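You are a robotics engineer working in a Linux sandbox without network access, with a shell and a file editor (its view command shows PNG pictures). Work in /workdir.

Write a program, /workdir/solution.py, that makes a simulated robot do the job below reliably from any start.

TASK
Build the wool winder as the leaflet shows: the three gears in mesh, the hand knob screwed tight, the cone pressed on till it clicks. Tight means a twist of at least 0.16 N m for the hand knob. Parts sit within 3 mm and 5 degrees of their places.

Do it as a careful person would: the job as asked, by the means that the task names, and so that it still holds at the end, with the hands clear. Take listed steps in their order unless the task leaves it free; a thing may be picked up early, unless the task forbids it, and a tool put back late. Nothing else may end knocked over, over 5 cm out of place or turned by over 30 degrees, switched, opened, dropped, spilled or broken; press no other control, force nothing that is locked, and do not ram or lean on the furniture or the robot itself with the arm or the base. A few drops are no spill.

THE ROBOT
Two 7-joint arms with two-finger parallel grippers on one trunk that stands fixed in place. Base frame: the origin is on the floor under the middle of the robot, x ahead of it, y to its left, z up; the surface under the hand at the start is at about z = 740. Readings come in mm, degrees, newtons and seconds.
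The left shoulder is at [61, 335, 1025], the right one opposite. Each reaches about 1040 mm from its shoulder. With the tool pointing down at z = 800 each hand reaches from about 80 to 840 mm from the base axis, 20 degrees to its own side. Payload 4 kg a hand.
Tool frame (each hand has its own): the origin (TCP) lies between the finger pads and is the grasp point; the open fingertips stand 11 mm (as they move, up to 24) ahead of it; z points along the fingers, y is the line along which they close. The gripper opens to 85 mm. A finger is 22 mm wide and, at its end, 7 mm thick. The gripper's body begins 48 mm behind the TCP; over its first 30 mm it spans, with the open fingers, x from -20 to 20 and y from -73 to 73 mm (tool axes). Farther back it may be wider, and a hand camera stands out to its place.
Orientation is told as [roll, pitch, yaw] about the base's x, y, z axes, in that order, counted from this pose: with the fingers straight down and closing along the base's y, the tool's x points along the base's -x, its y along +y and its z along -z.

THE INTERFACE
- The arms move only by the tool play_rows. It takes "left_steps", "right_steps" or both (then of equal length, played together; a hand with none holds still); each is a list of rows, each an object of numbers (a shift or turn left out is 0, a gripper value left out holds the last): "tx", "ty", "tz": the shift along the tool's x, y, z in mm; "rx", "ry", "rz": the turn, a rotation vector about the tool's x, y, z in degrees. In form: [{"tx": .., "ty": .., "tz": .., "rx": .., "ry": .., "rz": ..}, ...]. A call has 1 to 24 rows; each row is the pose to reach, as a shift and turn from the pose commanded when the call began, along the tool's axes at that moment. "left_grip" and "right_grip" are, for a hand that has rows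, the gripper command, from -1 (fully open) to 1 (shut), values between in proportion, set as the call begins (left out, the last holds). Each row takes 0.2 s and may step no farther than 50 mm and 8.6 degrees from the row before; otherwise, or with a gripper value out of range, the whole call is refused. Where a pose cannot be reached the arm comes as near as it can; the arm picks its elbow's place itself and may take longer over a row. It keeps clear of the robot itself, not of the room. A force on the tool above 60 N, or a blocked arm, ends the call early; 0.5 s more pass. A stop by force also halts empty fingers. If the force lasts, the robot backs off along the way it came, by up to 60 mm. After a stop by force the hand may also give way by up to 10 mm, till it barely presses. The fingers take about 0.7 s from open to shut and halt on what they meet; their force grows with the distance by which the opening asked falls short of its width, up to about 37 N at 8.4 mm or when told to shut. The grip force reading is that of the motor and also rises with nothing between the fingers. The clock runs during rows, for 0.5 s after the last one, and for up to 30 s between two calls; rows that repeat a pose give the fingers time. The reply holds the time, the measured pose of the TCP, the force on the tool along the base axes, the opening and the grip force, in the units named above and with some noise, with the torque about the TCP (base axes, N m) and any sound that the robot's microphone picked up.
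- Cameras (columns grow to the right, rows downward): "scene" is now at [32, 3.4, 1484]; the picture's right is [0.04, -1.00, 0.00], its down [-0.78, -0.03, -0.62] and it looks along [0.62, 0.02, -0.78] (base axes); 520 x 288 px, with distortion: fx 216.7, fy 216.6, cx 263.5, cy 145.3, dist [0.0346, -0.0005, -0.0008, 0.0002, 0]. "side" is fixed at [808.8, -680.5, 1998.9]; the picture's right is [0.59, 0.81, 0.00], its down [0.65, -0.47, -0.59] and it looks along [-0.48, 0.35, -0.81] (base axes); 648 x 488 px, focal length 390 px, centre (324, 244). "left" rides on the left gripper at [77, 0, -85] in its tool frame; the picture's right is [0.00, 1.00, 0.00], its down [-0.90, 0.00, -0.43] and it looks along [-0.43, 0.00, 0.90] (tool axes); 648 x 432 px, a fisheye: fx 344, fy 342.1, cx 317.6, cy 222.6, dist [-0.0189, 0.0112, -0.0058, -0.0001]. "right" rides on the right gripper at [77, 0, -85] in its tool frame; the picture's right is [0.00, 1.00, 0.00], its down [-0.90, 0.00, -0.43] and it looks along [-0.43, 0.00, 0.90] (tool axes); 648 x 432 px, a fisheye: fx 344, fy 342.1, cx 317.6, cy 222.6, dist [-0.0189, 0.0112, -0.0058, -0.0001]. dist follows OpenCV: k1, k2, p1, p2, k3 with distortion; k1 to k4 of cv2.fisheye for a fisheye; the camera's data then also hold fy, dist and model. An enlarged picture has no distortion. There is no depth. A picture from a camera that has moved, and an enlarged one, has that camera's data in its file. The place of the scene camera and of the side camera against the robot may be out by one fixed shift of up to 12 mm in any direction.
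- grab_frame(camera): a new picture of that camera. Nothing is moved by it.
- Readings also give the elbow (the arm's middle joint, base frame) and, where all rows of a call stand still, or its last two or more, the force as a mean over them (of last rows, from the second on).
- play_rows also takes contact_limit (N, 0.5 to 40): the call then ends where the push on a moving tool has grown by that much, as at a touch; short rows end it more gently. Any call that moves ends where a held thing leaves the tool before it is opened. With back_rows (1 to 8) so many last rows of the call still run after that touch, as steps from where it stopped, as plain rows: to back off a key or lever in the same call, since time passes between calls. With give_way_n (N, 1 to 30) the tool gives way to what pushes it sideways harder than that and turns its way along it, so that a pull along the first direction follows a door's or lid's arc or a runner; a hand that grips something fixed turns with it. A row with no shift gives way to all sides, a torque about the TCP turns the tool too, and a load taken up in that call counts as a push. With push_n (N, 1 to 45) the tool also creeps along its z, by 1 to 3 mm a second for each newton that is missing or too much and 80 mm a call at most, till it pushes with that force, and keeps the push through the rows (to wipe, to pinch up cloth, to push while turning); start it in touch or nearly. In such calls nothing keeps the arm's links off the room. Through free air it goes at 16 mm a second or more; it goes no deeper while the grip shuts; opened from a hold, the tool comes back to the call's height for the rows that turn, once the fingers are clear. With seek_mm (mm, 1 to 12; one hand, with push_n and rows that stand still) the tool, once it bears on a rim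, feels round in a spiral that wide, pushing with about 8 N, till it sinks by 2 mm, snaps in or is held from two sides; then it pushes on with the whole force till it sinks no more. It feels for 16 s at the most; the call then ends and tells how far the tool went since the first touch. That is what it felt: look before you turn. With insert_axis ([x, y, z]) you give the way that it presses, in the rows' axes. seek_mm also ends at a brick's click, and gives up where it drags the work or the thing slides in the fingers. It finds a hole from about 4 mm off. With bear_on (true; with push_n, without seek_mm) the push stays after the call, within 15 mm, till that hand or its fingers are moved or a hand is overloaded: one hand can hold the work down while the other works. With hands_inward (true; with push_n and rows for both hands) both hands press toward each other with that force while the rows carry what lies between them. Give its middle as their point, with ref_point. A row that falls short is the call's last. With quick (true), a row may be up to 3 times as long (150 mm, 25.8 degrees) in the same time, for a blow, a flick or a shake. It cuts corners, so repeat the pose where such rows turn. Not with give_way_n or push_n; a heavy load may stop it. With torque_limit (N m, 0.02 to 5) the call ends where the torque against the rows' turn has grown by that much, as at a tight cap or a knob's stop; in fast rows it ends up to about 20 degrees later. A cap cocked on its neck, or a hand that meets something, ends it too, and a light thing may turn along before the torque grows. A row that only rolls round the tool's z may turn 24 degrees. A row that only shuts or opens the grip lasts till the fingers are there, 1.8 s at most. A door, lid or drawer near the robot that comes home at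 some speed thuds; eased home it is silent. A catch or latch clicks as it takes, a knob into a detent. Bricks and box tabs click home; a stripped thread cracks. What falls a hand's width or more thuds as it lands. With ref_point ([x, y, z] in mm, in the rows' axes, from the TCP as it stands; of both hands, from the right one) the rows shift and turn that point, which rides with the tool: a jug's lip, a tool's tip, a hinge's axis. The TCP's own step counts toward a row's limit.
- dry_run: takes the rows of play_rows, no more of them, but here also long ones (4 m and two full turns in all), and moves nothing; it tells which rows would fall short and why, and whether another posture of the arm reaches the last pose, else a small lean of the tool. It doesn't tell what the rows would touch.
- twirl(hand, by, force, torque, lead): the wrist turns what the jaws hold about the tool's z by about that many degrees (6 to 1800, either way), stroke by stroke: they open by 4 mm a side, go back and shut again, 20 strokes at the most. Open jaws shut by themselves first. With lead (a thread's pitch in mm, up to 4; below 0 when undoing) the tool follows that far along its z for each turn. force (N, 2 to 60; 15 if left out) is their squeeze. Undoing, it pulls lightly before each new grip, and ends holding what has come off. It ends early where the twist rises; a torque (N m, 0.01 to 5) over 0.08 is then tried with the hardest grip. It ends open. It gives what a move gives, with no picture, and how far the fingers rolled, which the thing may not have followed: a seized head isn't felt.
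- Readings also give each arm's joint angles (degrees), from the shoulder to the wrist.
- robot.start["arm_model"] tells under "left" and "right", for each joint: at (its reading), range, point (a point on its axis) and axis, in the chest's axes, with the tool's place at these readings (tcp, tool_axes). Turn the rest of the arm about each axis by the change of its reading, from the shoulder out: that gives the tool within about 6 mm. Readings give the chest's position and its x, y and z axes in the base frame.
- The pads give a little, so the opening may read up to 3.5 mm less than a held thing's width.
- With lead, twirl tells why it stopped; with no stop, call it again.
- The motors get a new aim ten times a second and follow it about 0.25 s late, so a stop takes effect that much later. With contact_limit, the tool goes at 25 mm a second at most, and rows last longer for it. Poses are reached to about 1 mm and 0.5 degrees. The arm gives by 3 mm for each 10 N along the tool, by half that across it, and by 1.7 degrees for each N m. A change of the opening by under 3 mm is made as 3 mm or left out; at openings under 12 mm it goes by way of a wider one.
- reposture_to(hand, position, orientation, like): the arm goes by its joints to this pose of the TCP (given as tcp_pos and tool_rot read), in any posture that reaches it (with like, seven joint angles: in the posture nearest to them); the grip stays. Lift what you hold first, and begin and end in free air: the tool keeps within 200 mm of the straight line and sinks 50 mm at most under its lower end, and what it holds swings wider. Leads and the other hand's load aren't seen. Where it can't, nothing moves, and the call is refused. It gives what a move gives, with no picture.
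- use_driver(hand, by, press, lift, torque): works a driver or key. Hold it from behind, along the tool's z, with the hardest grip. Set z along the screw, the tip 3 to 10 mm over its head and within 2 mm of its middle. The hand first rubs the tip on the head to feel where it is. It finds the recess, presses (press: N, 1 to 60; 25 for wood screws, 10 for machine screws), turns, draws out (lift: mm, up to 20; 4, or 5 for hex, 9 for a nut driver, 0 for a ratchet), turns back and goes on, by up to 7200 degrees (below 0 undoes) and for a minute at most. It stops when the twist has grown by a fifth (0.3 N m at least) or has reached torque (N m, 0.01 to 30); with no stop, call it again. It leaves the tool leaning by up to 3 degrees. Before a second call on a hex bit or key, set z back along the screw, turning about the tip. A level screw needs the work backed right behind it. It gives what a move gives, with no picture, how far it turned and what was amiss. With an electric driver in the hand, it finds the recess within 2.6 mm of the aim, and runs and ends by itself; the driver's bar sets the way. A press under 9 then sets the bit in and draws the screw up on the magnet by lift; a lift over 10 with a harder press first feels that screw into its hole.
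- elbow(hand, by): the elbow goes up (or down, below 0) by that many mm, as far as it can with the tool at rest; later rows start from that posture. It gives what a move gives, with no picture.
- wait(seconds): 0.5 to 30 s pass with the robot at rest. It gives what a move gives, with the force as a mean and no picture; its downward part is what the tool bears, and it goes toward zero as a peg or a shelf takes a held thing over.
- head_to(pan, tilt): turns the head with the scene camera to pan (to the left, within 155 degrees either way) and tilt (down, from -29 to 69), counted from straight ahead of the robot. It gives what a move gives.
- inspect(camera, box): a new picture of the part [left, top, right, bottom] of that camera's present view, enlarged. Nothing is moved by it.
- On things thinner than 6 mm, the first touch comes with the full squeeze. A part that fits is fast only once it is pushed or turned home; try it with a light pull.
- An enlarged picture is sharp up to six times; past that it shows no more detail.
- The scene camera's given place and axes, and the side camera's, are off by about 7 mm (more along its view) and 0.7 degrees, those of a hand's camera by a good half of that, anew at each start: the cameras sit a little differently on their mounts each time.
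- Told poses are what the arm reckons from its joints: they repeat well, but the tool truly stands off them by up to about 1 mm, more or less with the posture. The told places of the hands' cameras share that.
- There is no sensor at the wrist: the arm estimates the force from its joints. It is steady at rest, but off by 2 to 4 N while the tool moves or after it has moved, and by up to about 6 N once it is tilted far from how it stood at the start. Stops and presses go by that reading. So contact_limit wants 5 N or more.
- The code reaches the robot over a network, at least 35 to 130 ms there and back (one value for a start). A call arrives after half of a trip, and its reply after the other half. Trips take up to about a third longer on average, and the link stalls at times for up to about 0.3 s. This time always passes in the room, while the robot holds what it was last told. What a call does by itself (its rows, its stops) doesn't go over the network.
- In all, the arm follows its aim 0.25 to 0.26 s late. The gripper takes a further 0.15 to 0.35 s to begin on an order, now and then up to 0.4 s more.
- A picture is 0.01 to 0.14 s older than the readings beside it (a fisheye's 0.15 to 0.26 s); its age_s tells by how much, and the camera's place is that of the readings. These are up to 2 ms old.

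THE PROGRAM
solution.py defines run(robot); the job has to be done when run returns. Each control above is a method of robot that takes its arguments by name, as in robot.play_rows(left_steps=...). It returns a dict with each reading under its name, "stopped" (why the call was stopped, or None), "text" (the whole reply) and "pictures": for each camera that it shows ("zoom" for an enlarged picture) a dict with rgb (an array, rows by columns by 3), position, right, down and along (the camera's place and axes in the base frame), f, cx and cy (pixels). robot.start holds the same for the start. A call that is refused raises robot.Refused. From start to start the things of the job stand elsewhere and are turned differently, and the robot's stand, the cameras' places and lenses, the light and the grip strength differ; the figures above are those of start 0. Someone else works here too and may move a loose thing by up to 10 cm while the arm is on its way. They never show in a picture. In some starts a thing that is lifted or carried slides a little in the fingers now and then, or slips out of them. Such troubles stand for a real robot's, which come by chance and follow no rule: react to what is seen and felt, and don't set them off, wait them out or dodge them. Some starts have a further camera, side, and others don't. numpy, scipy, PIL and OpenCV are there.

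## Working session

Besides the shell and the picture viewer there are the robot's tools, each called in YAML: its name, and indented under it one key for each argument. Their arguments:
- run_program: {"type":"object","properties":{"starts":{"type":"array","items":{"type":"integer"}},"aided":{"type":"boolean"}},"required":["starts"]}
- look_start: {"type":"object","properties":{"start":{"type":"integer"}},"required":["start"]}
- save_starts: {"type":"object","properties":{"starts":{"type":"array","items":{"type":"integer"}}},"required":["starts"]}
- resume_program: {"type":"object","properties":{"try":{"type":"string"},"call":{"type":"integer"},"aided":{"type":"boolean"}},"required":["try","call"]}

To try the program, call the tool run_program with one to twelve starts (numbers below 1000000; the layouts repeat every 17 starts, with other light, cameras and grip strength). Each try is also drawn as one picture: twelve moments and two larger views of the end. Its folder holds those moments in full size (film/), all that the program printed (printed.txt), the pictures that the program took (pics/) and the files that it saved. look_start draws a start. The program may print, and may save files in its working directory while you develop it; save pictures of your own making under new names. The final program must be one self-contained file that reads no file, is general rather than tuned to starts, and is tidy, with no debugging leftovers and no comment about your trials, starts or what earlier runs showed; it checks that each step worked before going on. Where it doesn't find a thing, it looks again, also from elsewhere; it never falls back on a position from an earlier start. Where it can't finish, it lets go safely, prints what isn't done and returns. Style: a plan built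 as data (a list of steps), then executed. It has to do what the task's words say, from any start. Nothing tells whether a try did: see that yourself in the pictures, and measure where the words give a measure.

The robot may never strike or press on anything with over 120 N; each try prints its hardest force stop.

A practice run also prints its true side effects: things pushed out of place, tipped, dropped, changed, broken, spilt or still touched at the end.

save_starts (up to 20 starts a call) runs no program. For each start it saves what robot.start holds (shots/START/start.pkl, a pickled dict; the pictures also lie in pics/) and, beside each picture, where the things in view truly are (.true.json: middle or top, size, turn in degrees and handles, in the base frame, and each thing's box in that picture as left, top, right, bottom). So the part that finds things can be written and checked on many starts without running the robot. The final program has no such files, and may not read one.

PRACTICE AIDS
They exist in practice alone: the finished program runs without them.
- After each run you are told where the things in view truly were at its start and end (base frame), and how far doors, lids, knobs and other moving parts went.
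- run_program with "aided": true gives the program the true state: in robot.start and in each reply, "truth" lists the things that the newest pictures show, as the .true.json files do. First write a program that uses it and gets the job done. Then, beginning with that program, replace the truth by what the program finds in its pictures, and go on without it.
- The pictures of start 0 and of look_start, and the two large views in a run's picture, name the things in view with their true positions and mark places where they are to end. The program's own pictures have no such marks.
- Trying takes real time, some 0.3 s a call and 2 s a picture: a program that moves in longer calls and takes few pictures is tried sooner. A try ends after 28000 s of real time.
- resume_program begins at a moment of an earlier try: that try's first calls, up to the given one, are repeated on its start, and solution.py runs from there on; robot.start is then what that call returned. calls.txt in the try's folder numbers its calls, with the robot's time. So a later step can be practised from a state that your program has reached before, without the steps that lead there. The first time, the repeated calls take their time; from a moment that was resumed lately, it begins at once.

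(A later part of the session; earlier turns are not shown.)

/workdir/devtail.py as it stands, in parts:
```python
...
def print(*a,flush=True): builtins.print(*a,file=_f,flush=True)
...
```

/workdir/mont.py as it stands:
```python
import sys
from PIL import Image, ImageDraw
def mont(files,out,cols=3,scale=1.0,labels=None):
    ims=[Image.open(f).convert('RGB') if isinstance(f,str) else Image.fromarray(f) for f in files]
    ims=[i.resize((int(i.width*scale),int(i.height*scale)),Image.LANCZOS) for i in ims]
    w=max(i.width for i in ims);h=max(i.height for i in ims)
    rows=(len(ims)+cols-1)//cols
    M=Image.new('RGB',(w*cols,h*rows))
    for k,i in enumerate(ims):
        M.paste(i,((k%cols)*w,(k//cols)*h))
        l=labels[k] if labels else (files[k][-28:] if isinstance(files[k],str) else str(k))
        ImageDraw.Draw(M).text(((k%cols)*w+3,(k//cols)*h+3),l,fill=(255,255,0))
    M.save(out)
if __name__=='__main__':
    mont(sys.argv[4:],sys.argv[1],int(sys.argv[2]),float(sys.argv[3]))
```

```bash
cd /workdir; cat src/80_build.py; cat devtail.py
```

```text
# ---------------------------------------------------------------- handling parts

class Handler:
    """Takes parts up, keeps track of them in the fingers, and sets them down."""

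    def __init__(self, bench, finder):
        self.bench, self.finder = bench, finder

    def grip(self, name, grasp):
        """Shuts the fingers on a part, looking on the way whether it is still there."""
        bench, hand = self.bench, grasp.hand
        above = grasp.tool.shifted(UP * 55)
        above = above.shifted(UP * max(0, -bench.relief().room_on_the_way(hand, above)))
        bench.used.append(grasp.kind[:3])
        bench.travel(hand, above, OPEN)
        tool = self.aim_at(name, grasp, 6.0)
        hand.line(tool.shifted(UP * (above.p[2] - tool.p[2])), grip=grasp.opening, rest=3)
        stopped = hand.line(tool, pace=5, contact_limit=8)
        if stopped and hand.pose.p[2] - tool.p[2] > 1.2:
            bench.misses.append(grasp.tool)
            raise Trouble(f"the fingers met something on their way down: {stopped}")
        tool = self.aim_at(name, grasp, 3.5)
        aside = (tool.p - hand.pose.p) * (1, 1, 0)
        if np.linalg.norm(aside) > 1.2:
            hand.line(hand.aim.shifted(aside), contact_limit=8)
        hand.play([hand.aim] * 4, grip=0)
        log("gap", hand.gap, grasp.width, hand.pose.p - tool.p)
        if abs(hand.gap - grasp.width) > 3.5:
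            bench.misses.append(grasp.tool)
            hand.set_gap(max(grasp.opening, hand.gap + 8))
            bench.lose(name)
            raise Trouble("the fingers did not shut on it as they should")
        hand.take(name, bench.places[name])
        bench.lose(name)

    def aim_at(self, name, grasp, allowed):
        """The tool's pose for a grasp, after a fresh look at the part."""
        if not self.finder.confirm(name, grasp.hand):
            self.bench.lose(name)
            raise Trouble("it is no longer where it was")
        pose = self.bench.places[name]
        planned = grasp.tool * grasp.part
        change = swing(planned.axis, pose.axis)
        tool = Pose(pose.p, change @ planned.R) * grasp.part.inverse()
        if np.linalg.norm(tool.p - grasp.tool.p) > allowed or angle_between(planned.axis, pose.axis) > 1.5 * allowed:
            raise Trouble("it lies otherwise than was thought")
        grasp.tool = tool
        return tool

    def check_hold(self, hand):
        """Measures how the part lies in the fingers; tells by how much that has changed."""
        shape, slack = SHAPES[hand.holds], (2, 0.6, 2, 1.5, 4, 5)
        view = not hand.empty and hand.look(hand.carried(shape.middle), shape.size + 10, in_tool_axes=True)
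        if not view:
            raise Trouble("it has slipped out of the fingers")
        view.blockers, before = view.blockers[:1], hand.grasp
        held, match = fit(shape, before, [view], slack, (0.8, 0.3, 0.15))
        if match < max(0.9 * hand.best_match, 0.56):
            other, better = best_fit(shape, before, view, slack, (1.5, 0.8), attempts=2)
            if better < max(0.8 * hand.best_match, 0.48):
                pivot = UP * (fingertip(hand.gap) - 10)
                starts = [before.turned(turn((0, swung, 0)), pivot).shifted(hand.pose.R.T @ UP * -sunk)
                          for swung in (0, 12, -12, 26, -26) for sunk in (0, 5, 11)]
                far = max((fit(shape, start, [view], (4, 1, 4, 3, 10, 8), (3, 2, 1.2, 0.7, 0.3)) for start in starts), key=match_of)
                other, better = max((other, better), best_fit(shape, far[0], view, slack, attempts=1), key=match_of)
            log("  slid?", match, better, other.p - before.p, turn_of(other.R @ before.R.T))
            if better > match + 0.04:
                held, match = other, better
        log("held", held.p, held.p - before.p, turn_of(held.R @ before.R.T), match, hand.gap, hand.depth, view=(view, shape, held))
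        hand.grasp, hand.best_match, hand.sure = held, max(match, hand.best_match), match > 0.25
        return max(np.linalg.norm(held.p - before.p), angle_between(held.axis, before.axis))

    def let_go(self, hand, spare=14.0):
        """Opens the fingers and draws them up and away."""
        name, pose = hand.holds, hand.carried
        hand.set_gap(hand.width + spare)
        hand.holds = None
        self.bench.places[name] = pose
        self.finder.close_views.pop(name, None)
        top = pose(SHAPES[name].cloud)[:, 2].max()
        hand.rise(max(top + 40 - hand.aim.p[2], 55), rest=0)
        hand.set_gap(OPEN)

    def pass_over(self, hand, tool, grasp):
        """Holds the part out to the other hand, which takes it by its top."""
        bench, name, shape, other = self.bench, hand.holds, SHAPES[hand.holds], grasp.hand
        bench.travel(hand, tool)
        if self.check_hold(hand) > 4:
            raise Trouble("it has shifted in the fingers")
        giver = [hand.cloud(hand.pose, hand.gap), hand.carried(shape.cloud)]
        bench.carry(other, grasp.tool.shifted(-100 * grasp.tool.axis), OPEN, TABLE + 30, giver)
        try:
            pose = hand.carried
            for back, blurs in ((45, (3, 2, 1.2, 0.7)), (0, (1.5, 0.7))):
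                goal = pose * grasp.part.inverse()
                other.glide(goal.shifted(-back * goal.axis), pace=12 if back else 5, grip=grasp.opening, contact_limit=8)
                view = other.look(pose(shape.middle), shape.size + 12)
                view.blockers.append((fingers(round(hand.gap)), hand.pose))
                pose, match = best_fit(shape, pose, view, (3, 3, 3, 3, 3, 3), blurs)
                log("offered", pose.p - hand.carried.p, angle_between(pose.axis, hand.carried.axis), match, other.off(other.aim), view=(view, shape, pose))
                if match < 0.3:
                    raise Trouble("the other hand does not see it")
            other.glide(pose * grasp.part.inverse(), contact_limit=8)
            other.play([other.aim] * 4, grip=0)
            log("taken", other.gap, grasp.width, other.force, hand.force)
            if abs(other.gap - grasp.width) > 3.5:
                raise Trouble("the other hand did not get hold of it")
        except Trouble:
            other.set_gap(grasp.opening)
            other.back_off(100)
            raise
        other.take(name, pose)
        hand.set_gap(hand.width + 14)
        hand.holds = None
        hand.back_off(100)
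        bench.stand_aside(hand, [other.cloud(other.pose, other.gap), other.carried(shape.cloud)])
        self.check_hold(other)

    def put_down(self, hand, pose):
        """Sets the part down on the table in a pose."""
        name, shape = hand.holds, SHAPES[hand.holds]
        tool = pose * hand.grasp.inverse()
        self.bench.travel(hand, tool.shifted(UP * 30))
        if hand.sure:
            self.check_hold(hand)
            tool = Pose(pose.p, swing(hand.carried.axis, pose.axis) @ hand.carried.R) * hand.grasp.inverse()
            hand.line(tool.shifted(UP * 12), pace=8)
        stopped = hand.line(tool.shifted(-UP * 3), pace=1.5, contact_limit=5)
        log("put down", name, stopped, hand.carried.p, hand.carried.tilt, hand.force)
        hand.rise(1.2)
        sure = hand.sure
        self.let_go(hand, spare=24.0)
        if not (sure and self.finder.confirm(name, hand)):
            self.bench.lose(name)

import resource, pickle, traceback, os, time, sys, builtins
_f=open('log.txt','w')
def print(*a,flush=True): builtins.print(*a,file=_f,flush=True)
from PIL import Image
np.set_printoptions(precision=2, suppress=True, linewidth=200)
_V={}; _p=[0]; _n=[0]; _T={}; _calls=[0]; _t=[0.0]; _last=[None]
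NAME={'winder base':'base','large crank gear':'crank gear','winder parts board':'parts board','wool winder leaflet':'leaflet'}
def log(*a, view=None):
    _n[0]+=1; extra=''
    if view is not None and view[0] is not None:
        v,shape,pose=view
        nm=next((k for k,s in [*SHAPES.items(),*OUTLINES.items()] if s is shape),'base')
        if nm in _T and a[0]!='held':
            c=pose(shape.middle) if nm!='base' else pose(UP*39)
            extra=' |err %s tilt %s'%(np.round(c-_T[nm]['centre'],0),_T[nm]['tilt'])
        im=(255*(v.rgb/255.)**.7).astype(np.uint8).copy()
        P=pose(shape.edges(pose.local(v.camera.p),1.5)[0]); P=P[v.shows(P)]
        for u,w in v.project(P): cv2.circle(im,(int(u*16),int(w*16)),10,(255,0,255),-1,cv2.LINE_AA,4)
        _V[_n[0]]=dict(call=v.picture.get('_call'),pic={k:x for k,x in v.picture.items() if k!='rgb'},told=(v.told.p,v.told.R),mount=(v.mount.p.copy(),v.mount.R.copy()) if v.mount else None,
             name=nm,pose=(pose.p,pose.R),truth=_T.get(nm),what=a[0],args=[x for x in a if isinstance(x,(str,float,np.ndarray))],
             blockers=[(next((k for k,s in [*SHAPES.items(),*OUTLINES.items()] if s is b),None) or 2*b.solids[0].least[1],p.p,p.R) for b,p in v.blockers])
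        Image.fromarray(im).save('o%03d_%s.jpg'%(_n[0],str(a[0]).replace(' ','_')),quality=80)
    print('#%d c%d t%.0f'%(_n[0],_calls[0],_t[0]), *[round(float(x),2) if isinstance(x,(float,np.floating)) else x for x in a], extra, flush=True)
DROP=0.4
_B=[None]; _rng=[None]; _done=set()
_init=Builder.__init__
def _init2(s,r): _init(s,r); _B[0]=s; _rng[0]=np.random.default_rng(int(r.start['pictures']['left']['rgb'].sum()))
Builder.__init__=_init2
_rec=Builder.recover; _S=[]
def _rec2(s):
    _S.append(dict(n=_n[0],places={k:(p.p,p.R) for k,p in s.bench.places.items()},built=list(s.bench.built),mounts=[(h.mount.p,h.mount.R) for h in s.bench.hands],
      hands=[(h.holds,h.grasp and (h.grasp.p,h.grasp.R),h.width,(h.pose.p,h.pose.R)) for h in s.bench.hands]))
    pickle.dump(_S,open('snaps.pkl','wb')); _rec(s)
Builder.recover=_rec2
JOLT=0.15
_acc=Bench.accept
def _acc2(s,name):
    _acc(s,name)
    if JOLT and _rng[0].random()<JOLT and name!='yarn guide':
        b=s.places['base']; d=heading(_rng[0].uniform(0,360))*_rng[0].uniform(8,60); print('JOLT',d.round())
        s.put_base(b.shifted(d).turned(turn(UP*_rng[0].uniform(-12,12))))
Bench.accept=_acc2
def _fault(r,k,kw):
    if not DROP or k!='play_rows' or len(kw)>1: return
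    key=next(iter(kw)); h=_B[0].bench.hands[key[0]=='r']; rows=kw[key]
    if not h.holds or h.holds in _done or len(rows)<9: return
    _done.add(h.holds)
    if _rng[0].random()>DROP: return
    n=int(_rng[0].integers(2,len(rows))); r.play_rows(**{key:rows[:n]}); _calls[0]+=2
    r.play_rows(**{key:[{}]*2,h.side+'_grip':float(1-2*min(h.gap+10,85)/85)}); a=r.play_rows(**{key:[{}]*3,h.side+'_grip':1.0})
    print('DROP',h.holds,np.round(a[h.side+'_tcp_pos'])); a['stopped']='dropped'; return a
class _Spy:
    def __init__(s,r): s._r=r; s.start=r.start; s.Refused=r.Refused
    def __getattr__(s,k):
        f=getattr(s._r,k)
        def g(**kw):
            _calls[0]+=1
            r=_fault(s._r,k,kw) or f(**kw); _t[0]=r.get('t',_t[0])
            for cam,p in (r.get('pictures') or {}).items(): p['_call']=_p[0]; _p[0]+=1
            for t in r.get('truth') or []: _T[NAME.get(t['name'],t['name'])]=t
            odd=[l[:170] for l in r.get('text','').split('\n') if any(w in l.lower() for w in ('sound','heard','click','thud','crack','left the','slid','reach'))]
            if odd: print('   !',k,odd,flush=True)
            return r
        return g
_run=run
def run(robot):
    t0=time.process_time()
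    try: _run(_Spy(robot))
    except Exception: print(traceback.format_exc())
    try:
        spy=_Spy(robot); spy.grab_frame(camera='scene'); b=_T['base']; B=Pose(np.r_[b['centre'][:2],TABLE],turn(UP*b['yaw']))
        e={n:np.linalg.norm(B((p.post,0,p.seat+SHAPES[n].height/2))-_T[n]['centre']) for n,p in PARTS.items()}
        builtins.print('VERDICT',[(n,round(x)) for n,x in e.items() if x>2.9] or 'ok'); print('VERDICT',{n:round(x,1) for n,x in e.items()})
    except Exception as e: pass
    L=[l[:110] for l in open('log.txt').read().splitlines() if l[0:1] not in '# ' and not l.endswith('in place') and 'VERDICT' not in l]
    builtins.print('\n'.join(L if len(L)<8 else L[:4]+['...']+L[-3:]))
    pickle.dump(_V,open('views.pkl','wb'))
    print('CPU %.0f s, calls %d, t %.0f, rss %d MB'%(time.process_time()-t0,_calls[0],_t[0],resource.getrusage(0).ru_maxrss/1024))
```

```bash
cd /workdir; cat src/85_build.py
```

```text
# ---------------------------------------------------------------- building

@dataclass(frozen=True)
class Step:
    """One picture of the leaflet: a part, how it is made fast, and the gear that it meshes with."""
    part: str
    fixing: str
    meshes: str = ""


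PLAN = [
    Step("crank gear", "slide"),
    Step("idler gear", "slide", meshes="crank gear"),
    Step("spindle gear", "slide", meshes="idler gear"),
    Step("thrust ring", "slide"),
    Step("hand knob", "screw"),
    Step("platter", "slide"),
    Step("winding cone", "click"),
    Step("yarn guide", "slide"),
]
THREAD, TIGHT = 1.25, 0.32


class Planner:
    """Chooses how to take a part, and where to bring it."""

    def __init__(self, bench, finder):
        self.bench, self.finder = bench, finder

    def seatings(self, step):
        """The poses in which a part may go on, each with a cost; gears' teeth fall between their mates'."""
        bench, count = self.bench, SHAPES[step.part].teeth
        if step.meshes:
            mate = (bench.places["base"].inverse() * bench.places[step.meshes]).yaw * SHAPES[step.meshes].teeth / 360
            yaws = 180 + (np.arange(count) - mate + 0.5) * 360 / count
        else:
            yaws = np.arange(0, 360, 15.0)
        if step.part == "crank gear":
            return [(1.5 * (yaw != 0) + abs(yaw) / 40, bench.seat_of(step.part, yaw)) for yaw in wrap(yaws) if abs(yaw) <= 105]
        return [(0.0, bench.seat_of(step.part, yaw)) for yaw in yaws]

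    def ways_on(self, step, hand, held, width):
        """The ways in which a part that is held so goes to its place."""
        if step.fixing == "screw" and (lean_of(held) > 5 or np.hypot(*held(UP * 8)[:2]) > 2.5):
            return []
        part = PARTS[step.part]
        return releases(self.bench, hand, step.part, held, width, self.seatings(step), part.entry - part.seat + 25)

    def rests(self, name, origin, axes, shared):
        """Poses on free, level places near a point, each with a cost; shared places are in reach of both hands."""
        bench, shape = self.bench, SHAPES[name]
        relief, seat = bench.relief(name), bench.seat_of(name).p
        reach = np.hypot(*((shape.cloud - shape.middle) @ axes.T)[:, :2].T).max()
        places = grid(220, 420, TABLE, 20) + (560, 0, 0)
        places = places[self.finder.survey.on_table(places, reach + 45)]
        floors = relief.under(places, reach + 24)
        level = np.all([relief.under(places + (reach + 6) * heading(a), 2) > floors - 1 for a in range(0, 360, 45)], 0)
        found = []
        for place, floor in zip(places[level & (floors < TABLE + BOARD + 1)], floors[level & (floors < TABLE + BOARD + 1)]):
            strains = [min(other.strain(Pose(place + UP * 40, attitude(yaw))) for yaw in (0, 90, 180, 270)) for other in bench.hands]
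            crowded = relief.under(place, reach + 60) > floor + 12
            detour = np.linalg.norm((place - origin)[:2]) / 200 + np.linalg.norm(place - seat) / 600
            found.append((detour + min(strains) + 0.5 * crowded + 2 * (shared and max(strains) > 0.8), place, floor))
        kept = []
        for cost, place, floor in sorted(found, key=lambda f: f[0]):
            if len(kept) < 8 and all(np.linalg.norm(place - other) > 55 for _, other, _ in kept):
                kept.append((cost, place, floor))
        drops = (0, 3, 7) if shape.height < 26 else (0,)
        return [(cost + drop / 2, resting(shape, turn(UP * yaw) @ axes, place, floor + drop))
                for cost, place, floor in kept for yaw in range(0, 360, 30) for drop in drops]

    def ways_down(self, name, hand, held, width, rests):
        return releases(self.bench, hand, name, held, width + 12, rests, 60)

    def resting_axes(self, name):
        """A part is set down upright unless it would hardly stand."""
        return turn((0, PARTS[name].leans[0][0], 0)) if name == "yarn guide" else np.eye(3)

    def best_grasp(self, name, pose, ways):
        best, known = (math.inf, None), {}
        for grasp in grasps(self.bench, name, pose):
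            if grasp.cost > best[0] or len(known) > 150:
                break
            key = (grasp.hand.side, grasp.kind, round(grasp.part.yaw) if name == "crank gear" else 0)
            if key not in known:
                known[key] = ways(grasp)
            if known[key] and grasp.cost + known[key][0][0] < best[0]:
                best = (grasp.cost + known[key][0][0], grasp)
        return best[1]

    def direct_grasp(self, step, pose):
        """The best grasp with which a part goes from a pose straight to its place, or None."""
        return self.best_grasp(step.part, pose, lambda g: self.ways_on(step, g.hand, g.part, g.width))

    def moving_grasp(self, name, axes):
        """The best grasp with which a part can be set down elsewhere with these axes, or None."""
        pose = self.bench.places[name]
        rests = self.rests(name, pose.p, axes, shared=True)
        return self.best_grasp(name, pose, lambda g: self.ways_down(name, g.hand, g.part, g.width, rests))

    def any_grasp(self, step):
        """A direct grasp, or else one with which the part can be brought to a better place or hand; or None."""
        name, pose = step.part, self.bench.places[step.part]
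        return (self.direct_grasp(step, pose) or self.moving_grasp(name, self.resting_axes(name))
                or self.best_grasp(name, pose, lambda g: meetings(self.bench, g.hand, name, g.part, g.width))
                or self.moving_grasp(name, pose.R))

    def obstacle(self, name):
        """The nearest loose part that may be in the way of taking another, and a grasp to clear it away."""
        places = self.bench.places
        outline = cKDTree(places[name](SHAPES[name].cloud)[:, :2])
        gaps = {other: outline.query(pose(SHAPES[other].cloud)[:, :2])[0].min() for other, pose in places.items()
                if other in PARTS and other != name and other not in self.bench.built}
        for other in sorted(gaps, key=gaps.get):
            if grasp := gaps[other] < 60 and self.moving_grasp(other, places[other].R):
                return other, grasp
        self.bench.lose(name)
        raise Trouble("no way to take it was found")

    def places_down(self, hand, axes, shared):
        """Poses in which the held part can be set down, the handiest first."""
        rests = self.rests(hand.holds, hand.carried.p, axes, shared)
        ways = self.ways_down(hand.holds, hand, hand.grasp, hand.width, rests)
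        return [pose for _, pose, _ in sorted(ways, key=lambda way: way[0] + 2 * effort(hand, way[2]))]

    def better_place(self, step, hand):
        """A pose in which to set the held part down, from which it goes straight to its place; or None."""
        for shared in (False, True):
            tried = []
            for pose in self.places_down(hand, self.resting_axes(step.part), shared):
                if len(tried) < 10 and all(np.linalg.norm(pose(UP * 30) - other) > 14 for other in tried):
                    tried.append(pose(UP * 30))
                    if self.direct_grasp(step, pose):
                        return pose
        return None

    def any_place(self, hand):
        """A pose in which to set the held part down, upright if that can be done."""
        for axes in (self.resting_axes(hand.holds), hand.carried.R, DOWNWARD @ hand.grasp.R):
            for pose in self.places_down(hand, axes, shared=False):
                return pose
        raise Trouble("no free place for it was found")

    def beside(self, hand, tool, mouth):
        """A pose, near the tool's if that can be, from which the camera sees past the held part to where it goes on."""
        relief, found = self.bench.relief(), []
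        ring = mouth + np.array([r * heading(a) - UP * z for a in range(0, 360, 30) for r, z in ((8, 0), (16, 15), (32, 15))])
        poses = [tool.shifted(heading(direction) * (SHAPES[hand.holds].radius + aside) + UP * 22)
                 for direction in range(0, 360, 45) for aside in (14, 36, 65, 95)]
        for pose in poses + [pose for _, pose in self.bench.vantages(hand, mouth, 240)]:
            pose = pose.shifted(UP * max(0, -relief.room_on_the_way(hand, pose)))
            view = hand.camera_at(pose)
            view.blockers = hand.blockers(pose)
            slant = angle_between(view.camera.p - mouth, UP)
            detour = np.linalg.norm(pose.p - tool.p) / 100 + math.sqrt(np.linalg.norm(turn_of(pose.R @ tool.R.T))) / 8
            cost = 8 * (1 - view.shows(ring, 50).mean()) + abs(slant - 15) / 40 + max(slant - 50, 0) / 6 + detour
            found.append((cost + 10 * (hand.strain(pose, 0.4) >= 1), pose))
        return min(found, key=lambda f: f[0])[1]


class Builder:
    """Carries out the steps."""

    ROUNDS = 18

    def __init__(self, robot):
        self.bench = Bench(robot)
        self.finder = Finder(self.bench)
        self.handler = Handler(self.bench, self.finder)
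        self.planner = Planner(self.bench, self.finder)
        self.fast = set()
        self.pushes = 0

    def persist(self, what, move):
        """Repeats a move, putting things right after any trouble, till it reports that all is done."""
        for _ in range(self.ROUNDS):
            try:
                if move():
                    return
            except Trouble as trouble:
                print(f"{what}: {trouble}")
                self.recover()
        raise Trouble(f"gave up on the {what}")

    def recover(self):
        """Notes what has left the fingers, and draws the hands up out of the way."""
        for hand in self.bench.hands:
            hand.troubles += 1
            if hand.holds and hand.empty:
                self.bench.last_seen[hand.holds] = hand.carried.p
                hand.holds = None
            if hand.pose.p[2] < ABOVE_PARTS + 30:
                hand.aim = hand.pose
                hand.rise(45)

    def advance(self, step):
        """Does the next thing that a step needs; tells whether it is complete."""
        bench, name = self.bench, step.part
        bench.rounds += 1
        for hand in bench.hands:
            if hand.holds == name:
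                self.bring_on(step, hand)
                return False
        self.empty_hands()
        if name not in bench.places:
            self.finder.find(name)
        height = bench.height_on_post(name)
        if height is not None and height < 3.2 and (step.fixing == "slide" or name in self.fast):
            bench.accept(name)
            return True
        grasp = self.planner.any_grasp(step)
        if grasp is None:
            height, (name, grasp) = None, self.planner.obstacle(name)
        log("grasp", name, grasp.hand.side, grasp.kind, angles_of(grasp.tool.R), grasp.opening, grasp.cost, height)
        self.handler.grip(name, grasp)
        if height is None:
            grasp.hand.rise(32, pace=8)
            self.handler.check_hold(grasp.hand)
        else:
            self.make_fast(step, grasp.hand)
        return False

    def bring_on(self, step, hand):
        """Takes the held part to its post, or else to where it can be taken in a better way."""
        planner, firm = self.planner, hand.sure and not hand.loose and hand.troubles < 3
        if ways := firm and planner.ways_on(step, hand, hand.grasp, hand.width):
            self.bring_over(step, hand, min(ways, key=lambda way: way[0] + effort(hand, way[2]))[1])
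            self.make_fast(step, hand)
        elif place := hand.sure and planner.better_place(step, hand):
            self.handler.put_down(hand, place)
        elif ways := firm and meetings(self.bench, hand, step.part, hand.grasp, hand.width):
            self.handler.pass_over(hand, *ways[0][1:])
        else:
            self.handler.put_down(hand, planner.any_place(hand))

    def bring_over(self, step, hand, seating):
        """Brings the held part to just over its post, after a fresh look at both."""
        bench, part = self.bench, PARTS[step.part]
        rise = UP * (part.entry - part.seat)
        tool = seating.shifted(rise) * hand.grasp.inverse()
        bench.travel(hand, self.planner.beside(hand, tool, seating.p + rise))
        if not self.finder.confirm_base(hand, seating.p + rise, step.meshes):
            self.finder.find_base()
            raise Trouble("the base did not show where it had been")
        if np.linalg.norm(turn_of(hand.aim.R @ tool.R.T)) > 5:
            bench.travel(hand, tool.shifted(UP * 45))
        self.handler.check_hold(hand)
        for attempt in range(3):
            seating = min((pose for _, pose in self.planner.seatings(step)),
                          key=lambda pose: np.linalg.norm(turn_of(pose.R @ hand.carried.R.T)))
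            if not SHAPES[step.part].teeth:
                seating = Pose(seating.p, swing(hand.carried.axis, UP) @ hand.carried.R)
            if not hand.sure or hand.carried.tilt > 6:
                raise Trouble("it has shifted in the fingers")
            over = seating.shifted(rise + UP * 8) * hand.grasp.inverse()
            if attempt == 0:
                hand.glide(over.shifted(UP * (hand.aim.p[2] - over.p[2])), pace=20, rest=0)
            hand.glide(over, pace=10)
            if self.handler.check_hold(hand) < 0.9:
                break

    def make_fast(self, step, hand):
        """Seats the part that is over or on its post, lets go, and looks at how it sits."""
        getattr(self, step.fixing)(step, hand)
        yaw = hand.carried.yaw - self.bench.places["base"].yaw
        self.handler.let_go(hand)
        self.bench.lose(step.part)
        self.finder.check_post(step.part, hand, yaw)

    def height(self, hand):
        """How far the held part's foot is above its seat."""
        return hand.carried.p[2] - self.bench.seat_of(hand.holds).p[2]

    def lower(self, hand, height, pace=2.5):
        """Lowers the held part till it bears on something, or to a little under a height."""
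        stopped = hand.rise(height - 3.5 - self.height(hand), pace, contact_limit=7)
        log("lower", self.height(hand), hand.force, hand.gap, stopped and stopped[:60])
        if hand.empty:
            raise Trouble("it has slipped out of the fingers")
        if self.height(hand) < height - 3:
            raise Trouble("it met no seat")

    def feel_in(self, hand):
        """Feels round for the post with the part that has caught on it."""
        hand.play([hand.aim] * 2, push_n=9, seek_mm=4, insert_axis=hand.down)
        log("seek", self.height(hand), hand.force, hand.gap)

    def slide(self, step, hand, near=2.5):
        rest, pitch = PARTS[step.part].rest, 360 / max(SHAPES[step.part].teeth, 1)
        twists, searches = [k * pitch / 6 for k in (1, -2, 3, -4, 5, -3)], 2
        while True:
            self.lower(hand, rest)
            if self.height(hand) < rest + near:
                return
            if step.meshes and self.height(hand) < 14 and twists:
                lifted = hand.aim.shifted(UP * 3.5)
                hand.play([lifted] * 2)
                hand.line(lifted.turned(turn(UP * twists.pop(0)), hand.carried.p))
            elif searches:
                searches -= 1
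                self.feel_in(hand)
            else:
                raise Trouble("it does not go on")

    def screw(self, step, hand):
        name = step.part
        if name in self.fast:
            self.fast.remove(name)
            hand.twirl(by=-500, force=30, lead=-THREAD)
            hand.set_gap(0)
        if self.height(hand) > PARTS[name].rest + 1.8:
            self.slide(step, hand)
        height = self.height(hand)
        for _ in range(6):
            told = hand.twirl(by=600, force=22, torque=TIGHT, lead=THREAD)
            log("twirl", told, self.height(hand), hand.carried.p - self.bench.seat_of(name).p, hand.carried.tilt, hand.gap, self.bench.link.reading.get("fingers rolled"))
            if "twist" in told:
                self.fast.add(name)
            if told:
                return
            height = max(height - THREAD * 600 / 360, 0)
            centred = self.bench.seat_of(name).p + UP * (height + PARTS[name].tips[0] + fingertip(hand.width))
            hand.line(Pose(centred, swing(hand.aim.axis, -UP) @ hand.aim.R), pace=3, contact_limit=8)

    def click(self, step, hand):
        sounds = self.bench.link.sounds
        sounds.clear()

        def clicked():
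            return any("snap" in sound or "click" in sound for sound in sounds)

        self.slide(step, hand, near=4.0)
        for force in (12, 18, 24, 30, 35, 40, 45, 50, 54, 58):
            if clicked() or hand.force[2] > 54:
                break
            if force <= 45:
                hand.play([hand.aim] * 8, push_n=force, insert_axis=hand.down)
            else:
                hand.rise(-2.0, rest=5)
            log("push", force, self.height(hand), hand.carried.p, hand.force, hand.gap)
        self.pushes += 1
        if clicked() or self.pushes > 2:
            self.fast.add(step.part)
        for _ in range(8):
            if hand.force[2] > 8:
                hand.rise(0.15 * hand.force[2] + 0.5, pace=3)
                log("eased", self.height(hand), hand.force)

    def empty_hands(self):
        for hand in self.bench.hands:
            if hand.holds:
                self.handler.put_down(hand, self.planner.any_place(hand))

    def clear(self):
        """Sets down whatever is still held, and takes both hands away from the work."""
        self.empty_hands()
        for hand in self.bench.hands:
            self.bench.stand_aside(hand)
        return True


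def run(robot):
    builder = Builder(robot)
    try:
        builder.persist("survey", builder.finder.find_everything)
        for step in PLAN:
            builder.persist(step.part, lambda: builder.advance(step))
            print(f"{step.part}: in place")
    except Trouble as trouble:
        print(f"Stopped, {trouble}. Not done:", ", ".join(step.part for step in PLAN if step.part not in builder.bench.built))
    try:
        builder.persist("way out", builder.clear)
    except Trouble as trouble:
        print(f"The hands are not clear, {trouble}.")
```

```bash
cd /workdir; head -40 runs/024_start115/log.txt | cut -c1-220; ls runs/024_start115/pics | head -60; cat dev.py | head -90
```

```text
#1 c2 t3 posture right [1.0, 22.3, 42.6, 71.5, -14.9, 91.5, -141.2] 140.9 27.1 
#2 c17 t35 outline leaflet [ 901.43 -108.44  740.  ] -94.77 0.12 
#3 c17 t35 outline base [ 563.64 -159.9   740.  ] -16.17 0.14 
#4 c24 t53 posture right [31.0, 37.8, 23.5, 77.6, -15.5, 67.7, -32.5] 131.55 27.41 
#5 c26 t58 twin 0.11 
#6 c26 t58 calibrate right [ 567.12 -166.1   740.  ] -18.15 0.15 [-1.22  7.28 -5.52] [-0.45 -0.34 -0.2 ] 
#7 c26 t58 posture right [41.7, 41.8, 44.5, 78.1, -29.7, 71.9, -106.9] 186.79 37.84 
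#8 c28 t67 posture left [-4.9, 8.4, 24.9, 86.1, -3.8, 86.3, 109.8] 103.61 20.05 
#9 c33 t78 posture right [-7.3, 8.3, 21.5, 85.9, -2.9, 86.3, 108.8] 101.55 19.78 
#10 c41 t90 outline base [ 558.11 -151.88  740.  ] -18.82 0.06 
#11 c41 t90 posture right [-7.3, 8.4, 21.9, 86.0, -3.4, 86.2, 109.2] 101.92 19.94 
#12 c46 t101 posture right [30.1, 37.1, 20.1, 78.2, -13.4, 67.1, 56.3] 123.68 25.87 
#13 c48 t106 posture right [42.3, 40.9, 42.9, 79.1, -28.3, 70.7, -22.6] 183.38 37.45 
#14 c51 t112 twin 0.09 
#15 c51 t112 calibrate right [ 561.43 -158.61  740.  ] -18.62 0.11 [-0.75  0.17 -4.52] [0.01 0.26 0.15] 
#16 c51 t112 posture right [40.8, 40.2, 39.7, 78.8, -26.0, 70.1, -109.3] 174.42 35.77 
#17 c53 t121 posture left [-4.6, 8.4, 24.9, 86.3, -3.4, 86.0, 109.3] 102.89 19.98 
#18 c66 t143 outline base [606.61 121.5  740.  ] -0.56 0.04 
#19 c75 t166 twin 0.09 
#20 c75 t166 calibrate right [606.26 121.85 740.  ] -0.44 0.1 [ 3.35  3.21 -8.95] [-0.32 -0.64 -0.39] 
#21 c77 t174 posture left [-4.4, 8.5, 25.5, 86.1, -4.0, 86.2, 110.0] 103.69 20.23 
#22 c90 t196 outline base [ 489.28 -137.71  740.  ] 166.19 0.09 
#23 c95 t208 posture right [33.5, 27.7, 12.9, 94.0, -6.8, 59.3, 51.9] 115.97 25.65 
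#24 c97 t213 posture right [49.0, 30.3, 36.8, 95.0, -20.2, 61.5, -25.5] 173.15 37.95 
#25 c99 t217 twin 0.07 
#26 c99 t217 calibrate right [ 492.77 -140.52  740.  ] -17.52 0.08 [-2.71  3.41 -6.61] [-0.13  0.13  0.1 ] 
#27 c99 t217 posture right [61.0, 36.6, 58.7, 95.5, -33.7, 67.2, -98.3] 236.76 50.41 
#28 c102 t232 unwound right [ 479.7 -135.8 1155.1] 100 0 [19.9, 21.6, -8.3, 59.8, 3.2, 98.9, 78.2] 
#29 c103 t237 posture left [-4.6, 8.4, 25.0, 86.1, -3.6, 86.2, 109.8] 103.44 20.08 
#30 c116 t259 outline base [ 620.16 -174.72  740.  ] -14.4 0.05 
survey: the base was not found
#31 c118 t263 posture left [-4.9, 8.7, 24.8, 85.8, -3.7, 86.6, 109.6] 103.04 20.13 
#32 c131 t286 outline leaflet [ 902.17 -108.09  740.  ] -94.47 0.14 
#33 c131 t286 outline base [ 562.02 -162.22  740.  ] -18.09 0.17 
#34 c138 t303 posture right [34.9, 38.3, 30.6, 78.8, -20.0, 68.0, -28.7] 150.44 31.22 
#35 c140 t308 twin 0.12 
#36 c140 t308 calibrate right [ 568.1  -166.94  740.  ] -18.93 0.21 [-2.16  6.26 -1.92] [-0.66 -0.15 -0.02] 
#37 c140 t308 posture right [44.9, 43.4, 51.2, 79.0, -34.0, 73.3, -103.6] 206.58 41.62 
#38 c143 t323 unwound right [ 571.8 -165.  1154.7] 100 0 [16.5, 34.7, -3.4, 38.0, 2.1, 107.5, 79.4] 
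#39 c144 t328 posture left [-5.1, 8.4, 24.5, 86.2, -3.7, 86.1, 109.8] 102.38 19.9 
000_left.json
000_left.png
000_right.json
000_right.png
000_scene.json
000_scene.png
000_side.json
000_side.png
009_left.json
009_left.png
016_right.json
016_right.png
020_scene.json
020_scene.png
021_zoom.json
021_zoom.png
022_zoom.json
022_zoom.png
026_zoom.json
026_zoom.png
029_zoom.json
029_zoom.png
031_zoom.json
031_zoom.png
034_zoom.json
034_zoom.png
041_left.json
041_left.png
048_right.json
048_right.png
052_scene.json
052_scene.png
053_zoom.json
053_zoom.png
054_zoom.json
054_zoom.png
058_zoom.json
058_zoom.png
061_zoom.json
061_zoom.png
063_zoom.json
063_zoom.png
067_zoom.json
067_zoom.png
074_left.json
074_left.png
080_right.json
080_right.png
083_scene.json
083_scene.png
084_zoom.json
084_zoom.png
085_zoom.json
085_zoom.png
089_zoom.json
089_zoom.png
091_zoom.json
091_zoom.png
094_zoom.json
094_zoom.png
import glob, pickle, json, time
exec(''.join(open(f).read() for f in sorted(glob.glob('/workdir/src/*.py'))))
VERB=[True]
def log(*a,view=None):
    if VERB[0]: print(*[round(float(x),2) if isinstance(x,(float,np.floating)) else x for x in a])
from PIL import Image
from mont import mont
np.set_printoptions(precision=2,suppress=True,linewidth=150)
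NAME={'winder base':'base','large crank gear':'crank gear'}
def overlay(view,items,k=1,gam=0.7,spacing=1.0):
    im=(255*(view.rgb/255.)**gam).astype(np.uint8)
    im=cv2.resize(im,None,fx=k,fy=k,interpolation=cv2.INTER_CUBIC)
    for shape,pose in items:
        P,_=shape.edges(pose.local(view.camera.p),spacing)
        P=pose(P); P=P[view.shows(P)]
        for u,v in view.project(P): cv2.circle(im,(int(round(((u+.5)*k-.5)*16)),int(round(((v+.5)*k-.5)*16))),12,(255,0,255),-1,cv2.LINE_AA,4)
    return im
def fit_profile(shape,pose,views,blurs=(1.0,0.7,0.5,0.3,0.3,0.2,0.15,0.15),sig=1.0,fix_pose=(3,3,.01,.001,.001,1),free_at=False):
    """dev only: frees the lathe profiles and tooth sizes"""
    for blur in blurs:
        sol=shape.solids; idx=[];n=6+3*len(views)
        for s in sol:
            idx.append(n); n+= (2*len(s.profile)+2) if isinstance(s,Lathe) else (2*len(s.flank)+2 if isinstance(s,Teeth) else 3)
        spread=np.full(n,sig*.5); spread[:6]=fix_pose; spread[6:6+3*len(views)]=0.25
        H=np.diag(spread**-2.);g=np.zeros(n)
        drift=getattr(fit_profile,'drift',None)
        if drift is None or len(drift)!=len(views) or blur==blurs[0]: drift=np.zeros((len(views),3))
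        g[6:6+3*len(views)]=-drift.ravel()/.25**2
        for k,v in enumerate(views):
            ps=pose.shifted(drift[k]); t=Trace(v,shape,ps,max(3*blur,1))
            if not t.usable: continue
            W,G,gap,w=t.pull(ps,blur); Gl=G@pose.R
            J=np.zeros((len(gap),n)); J[:,:3]=G; J[:,6+3*k:9+3*k]=G; J[:,3:6]=np.cross(W-pose.p,G)*math.radians(1)
            for i,p in enumerate(t.points):
                for s,o in zip(sol,idx):
                    if isinstance(s,Lathe):
                        q=p-s.at; r=math.hypot(*q[:2]); u=np.r_[q[:2]/r,0]; x=np.array([r,q[2]])
                        A,B=s.profile[:-1],s.profile[1:]; d=B-A; f=np.clip(((x-A)*d).sum(1)/(d*d).sum(1),0,1); e=np.linalg.norm(A+f[:,None]*d-x,axis=1); j=e.argmin()
                        if e[j]<1e-4:
                            for jj,ww in ((j,1-f[j]),(j+1,f[j])):
                                J[i,o+2*jj]+=ww*Gl[i]@u; J[i,o+2*jj+1]+=ww*Gl[i,2]
                            if free_at or s.at.any(): J[i,o+2*len(s.profile)]=Gl[i,0]
                            break
                    elif isinstance(s,Teeth):
                        r=math.hypot(*p[:2])
                        if r>s.root-.3 and s.low-1e-6<=p[2]<=s.high+1e-6:
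                            u=np.r_[p[:2]/r,0]; a=wrap(math.atan2(p[1],p[0]),2*np.pi/s.count); tt=np.cross(UP,u)*np.sign(a)
                            for jj in range(len(s.flank)):
                                ww=np.interp(r,s.flank[:,0],np.eye(len(s.flank))[jj])
                                J[i,o+2*jj]=ww*Gl[i]@u; J[i,o+2*jj+1]=ww*Gl[i]@tt
                            if p[2]>s.high-1e-6: J[i,o+2*len(s.flank)]=Gl[i,2]
                            break
                    else:
                        ex=abs(abs(p[0])-s.half[0])<1e-6; ey=abs(abs(p[1])-s.half[1])<1e-6
                        if ex or ey:
                            J[i,o+(0 if ex else 1)]=Gl[i,0 if ex else 1]*np.sign(p[0 if ex else 1]); J[i,o+2]=Gl[i,2]*(p[2]>1); break
            H+=J.T@(J*w[:,None])*4; g+=J.T@(gap*w)*4
        d=np.linalg.solve(H,g); pose=pose.turned(turn(d[3:6])).shifted(d[:3]); fit_profile.drift=drift+d[6:6+3*len(views)].reshape(-1,3)
        new=[]
        for s,o in zip(sol,idx):
            if isinstance(s,Lathe):
                m=len(s.profile); pr=s.profile+d[o:o+2*m].reshape(-1,2); pr[s.profile[:,0]==0,0]=0
                new.append(Lathe(pr,(s.at[0]+d[o+2*m],0)))
            elif isinstance(s,Teeth):
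                m=len(s.flank); new.append(Teeth(s.count,s.flank+d[o:o+2*m].reshape(-1,2),s.low,s.high+d[o+2*m]))
            else: new.append(Slab(*(2*(s.half+d[o:o+2])),s.high+d[o+2]))
        shape=Shape(*new)
    for s in shape.solids:
        if isinstance(s,Lathe): print('  L',round(s.at[0],2),[tuple(np.round(x,1).tolist()) for x in s.profile])
        elif isinstance(s,Teeth): print('  T',s.flank.round(2).tolist(),round(s.high,2))
        else: print('  S',s.half*2,s.high)
    return shape,pose
def rims(view,pose,rmax,zmin,zmax,top=14,step=0.1):
    gx=cv2.Sobel(view.tone,cv2.CV_32F,1,0)/4; gy=cv2.Sobel(view.tone,cv2.CV_32F,0,1)/4
    rs=np.arange(2,rmax,step); zs=np.arange(zmin,zmax,step); a=np.linspace(0,2*np.pi,90,endpoint=False)
    A=np.zeros((len(zs),len(rs)))
    u=np.c_[np.cos(a),np.sin(a),0*a]; t=np.c_[-np.sin(a),np.cos(a),0*a]
    for i,z in enumerate(zs):
        P=rs[:,None,None]*u+UP*z
        px=view.project(pose(P)); tg=unit(view.project(pose(P+.05*t))-px); px=px.astype(np.float32)
        X=cv2.remap(gx,px,None,cv2.INTER_LINEAR);Y=cv2.remap(gy,px,None,cv2.INTER_LINEAR)
        n=np.linalg.norm(X*tg[...,1:2]-Y*tg[...,0:1],axis=2); l=np.linalg.norm(X*tg[...,0:1]+Y*tg[...,1:2],axis=2)
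        e=np.maximum(n-2*l,0); A[i]=(e/(e+.12)).mean(1)
    M=cv2.dilate(A,np.ones((7,7))); pk=np.argwhere((A==M)); pk=sorted(pk,key=lambda p:-A[tuple(p)])[:top]
    print('   ',' '.join('(%.1f,%.1f):%.2f'%(rs[j],zs[i],A[i,j]) for i,j in sorted(pk,key=lambda p:p[0])))
NAME['winder parts board']='parts board'; NAME['wool winder leaflet']='leaflet'
def truth(s):
    T={}
    for f in glob.glob(f'/workdir/shots/{s}/pics/*.true.json'):
        for t in json.load(open(f))['things']: T[NAME.get(t['name'],t['name'])]=t
```

```bash
cd /workdir; sed -n 90,200p dev.py; cat mont.py; cat > t.py <<'E'
from PIL import Image
ims=[Image.open(f'runs/024_start115/pics/{n}.png').convert('RGB') for n in ('026_zoom','029_zoom','031_zoom','034_zoom','016_right','009_left')]
print([i.size for i in ims])
W=Image.new('RGB',(1500,900))
for k,i in enumerate(ims):
    i.thumbnail((500,450)); W.paste(i,(k%3*500,k//3*450))
W.save('v/a.png')
E
python3 t.py
```

```text
        for t in json.load(open(f))['things']: T[NAME.get(t['name'],t['name'])]=t
    return T
def survey(L):
    d=pickle.load(open(glob.glob(f'/workdir/runs/01[23]_start{L+17}/survey.pkl')[0],'rb'))
    st=pickle.load(open(f'/workdir/shots/{L}/start.pkl','rb'))
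    T=truth(L)
    for t in d['truth'] or []: T.setdefault(NAME.get(t['name'],t['name']),t)
    views={k:View(d[k]) for k in ('scene','zoom0','zoom1','left','right')}
    for h in HANDS:
        views[h].blockers=[(fingers(85),Pose(*d[h+'_pose']))]
        v=View(st['pictures'][h]); R=Rotation.from_euler('xyz',st[h+'_tool_rot'],degrees=True).as_matrix()@DOWNWARD
        v.blockers=[(fingers(85),Pose(st[h+'_tcp_pos'],R))]; views['s'+h]=v
    return views,T

def rundir(r): return (glob.glob('/workdir/runs/%s'%r.rstrip('/')) or glob.glob('/workdir/runs/%s*'%r))[0]
def logged(r): return pickle.load(open(rundir(r)+'/views.pkl','rb'))
def pngs(r): return sorted((f for f in glob.glob(rundir(r)+'/pics/*.png') if '/000_' not in f),key=lambda f:int(f.split('/')[-1].split('_')[0]))
def replay(r,n,d=None):
    d=d or logged(r)[n]; pic=dict(d['pic']); pic['rgb']=np.array(Image.open(pngs(r)[d['call']]).convert('RGB'))
    v=View(pic,Pose(*d['mount']) if d['mount'] else None); v.told=Pose(*d['told']); v.remount()
    v.blockers=[(SHAPES[b] if isinstance(b,str) else fingers(round(b)),Pose(p,R)) for b,p,R in d['blockers']]
    return v,d['name'],Pose(*d['pose']),d
def picview(r,n,mount=None,cam='zoom'):
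    pic=json.load(open('%s/pics/%03d_%s.json'%(rundir(r),n,cam))); pic['rgb']=np.array(Image.open('%s/pics/%03d_%s.png'%(rundir(r),n,cam)).convert('RGB'))
    return View(pic,mount)
def show(ims,cols=2,f='/workdir/v/a.png',k=1.0):
    ims=[cv2.resize(i,None,fx=k,fy=k,interpolation=cv2.INTER_AREA) if k!=1 else i for i in ims]
    h=max(i.shape[0] for i in ims); w=max(i.shape[1] for i in ims); out=np.zeros((h*((len(ims)+cols-1)//cols),w*cols,3),np.uint8)
    for j,i in enumerate(ims): out[j//cols*h:j//cols*h+i.shape[0],j%cols*w:j%cols*w+i.shape[1]]=i
    Image.fromarray(out).save(f)
import sys
from PIL import Image, ImageDraw
def mont(files,out,cols=3,scale=1.0,labels=None):
    ims=[Image.open(f).convert('RGB') if isinstance(f,str) else Image.fromarray(f) for f in files]
    ims=[i.resize((int(i.width*scale),int(i.height*scale)),Image.LANCZOS) for i in ims]
    w=max(i.width for i in ims);h=max(i.height for i in ims)
    rows=(len(ims)+cols-1)//cols
    M=Image.new('RGB',(w*cols,h*rows))
    for k,i in enumerate(ims):
        M.paste(i,((k%cols)*w,(k//cols)*h))
        l=labels[k] if labels else (files[k][-28:] if isinstance(files[k],str) else str(k))
        ImageDraw.Draw(M).text(((k%cols)*w+3,(k//cols)*h+3),l,fill=(255,255,0))
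    M.save(out)
if __name__=='__main__':
    mont(sys.argv[4:],sys.argv[1],int(sys.argv[2]),float(sys.argv[3]))
[(648, 648), (648, 648), (648, 648), (648, 648), (648, 432), (648, 432)]
```

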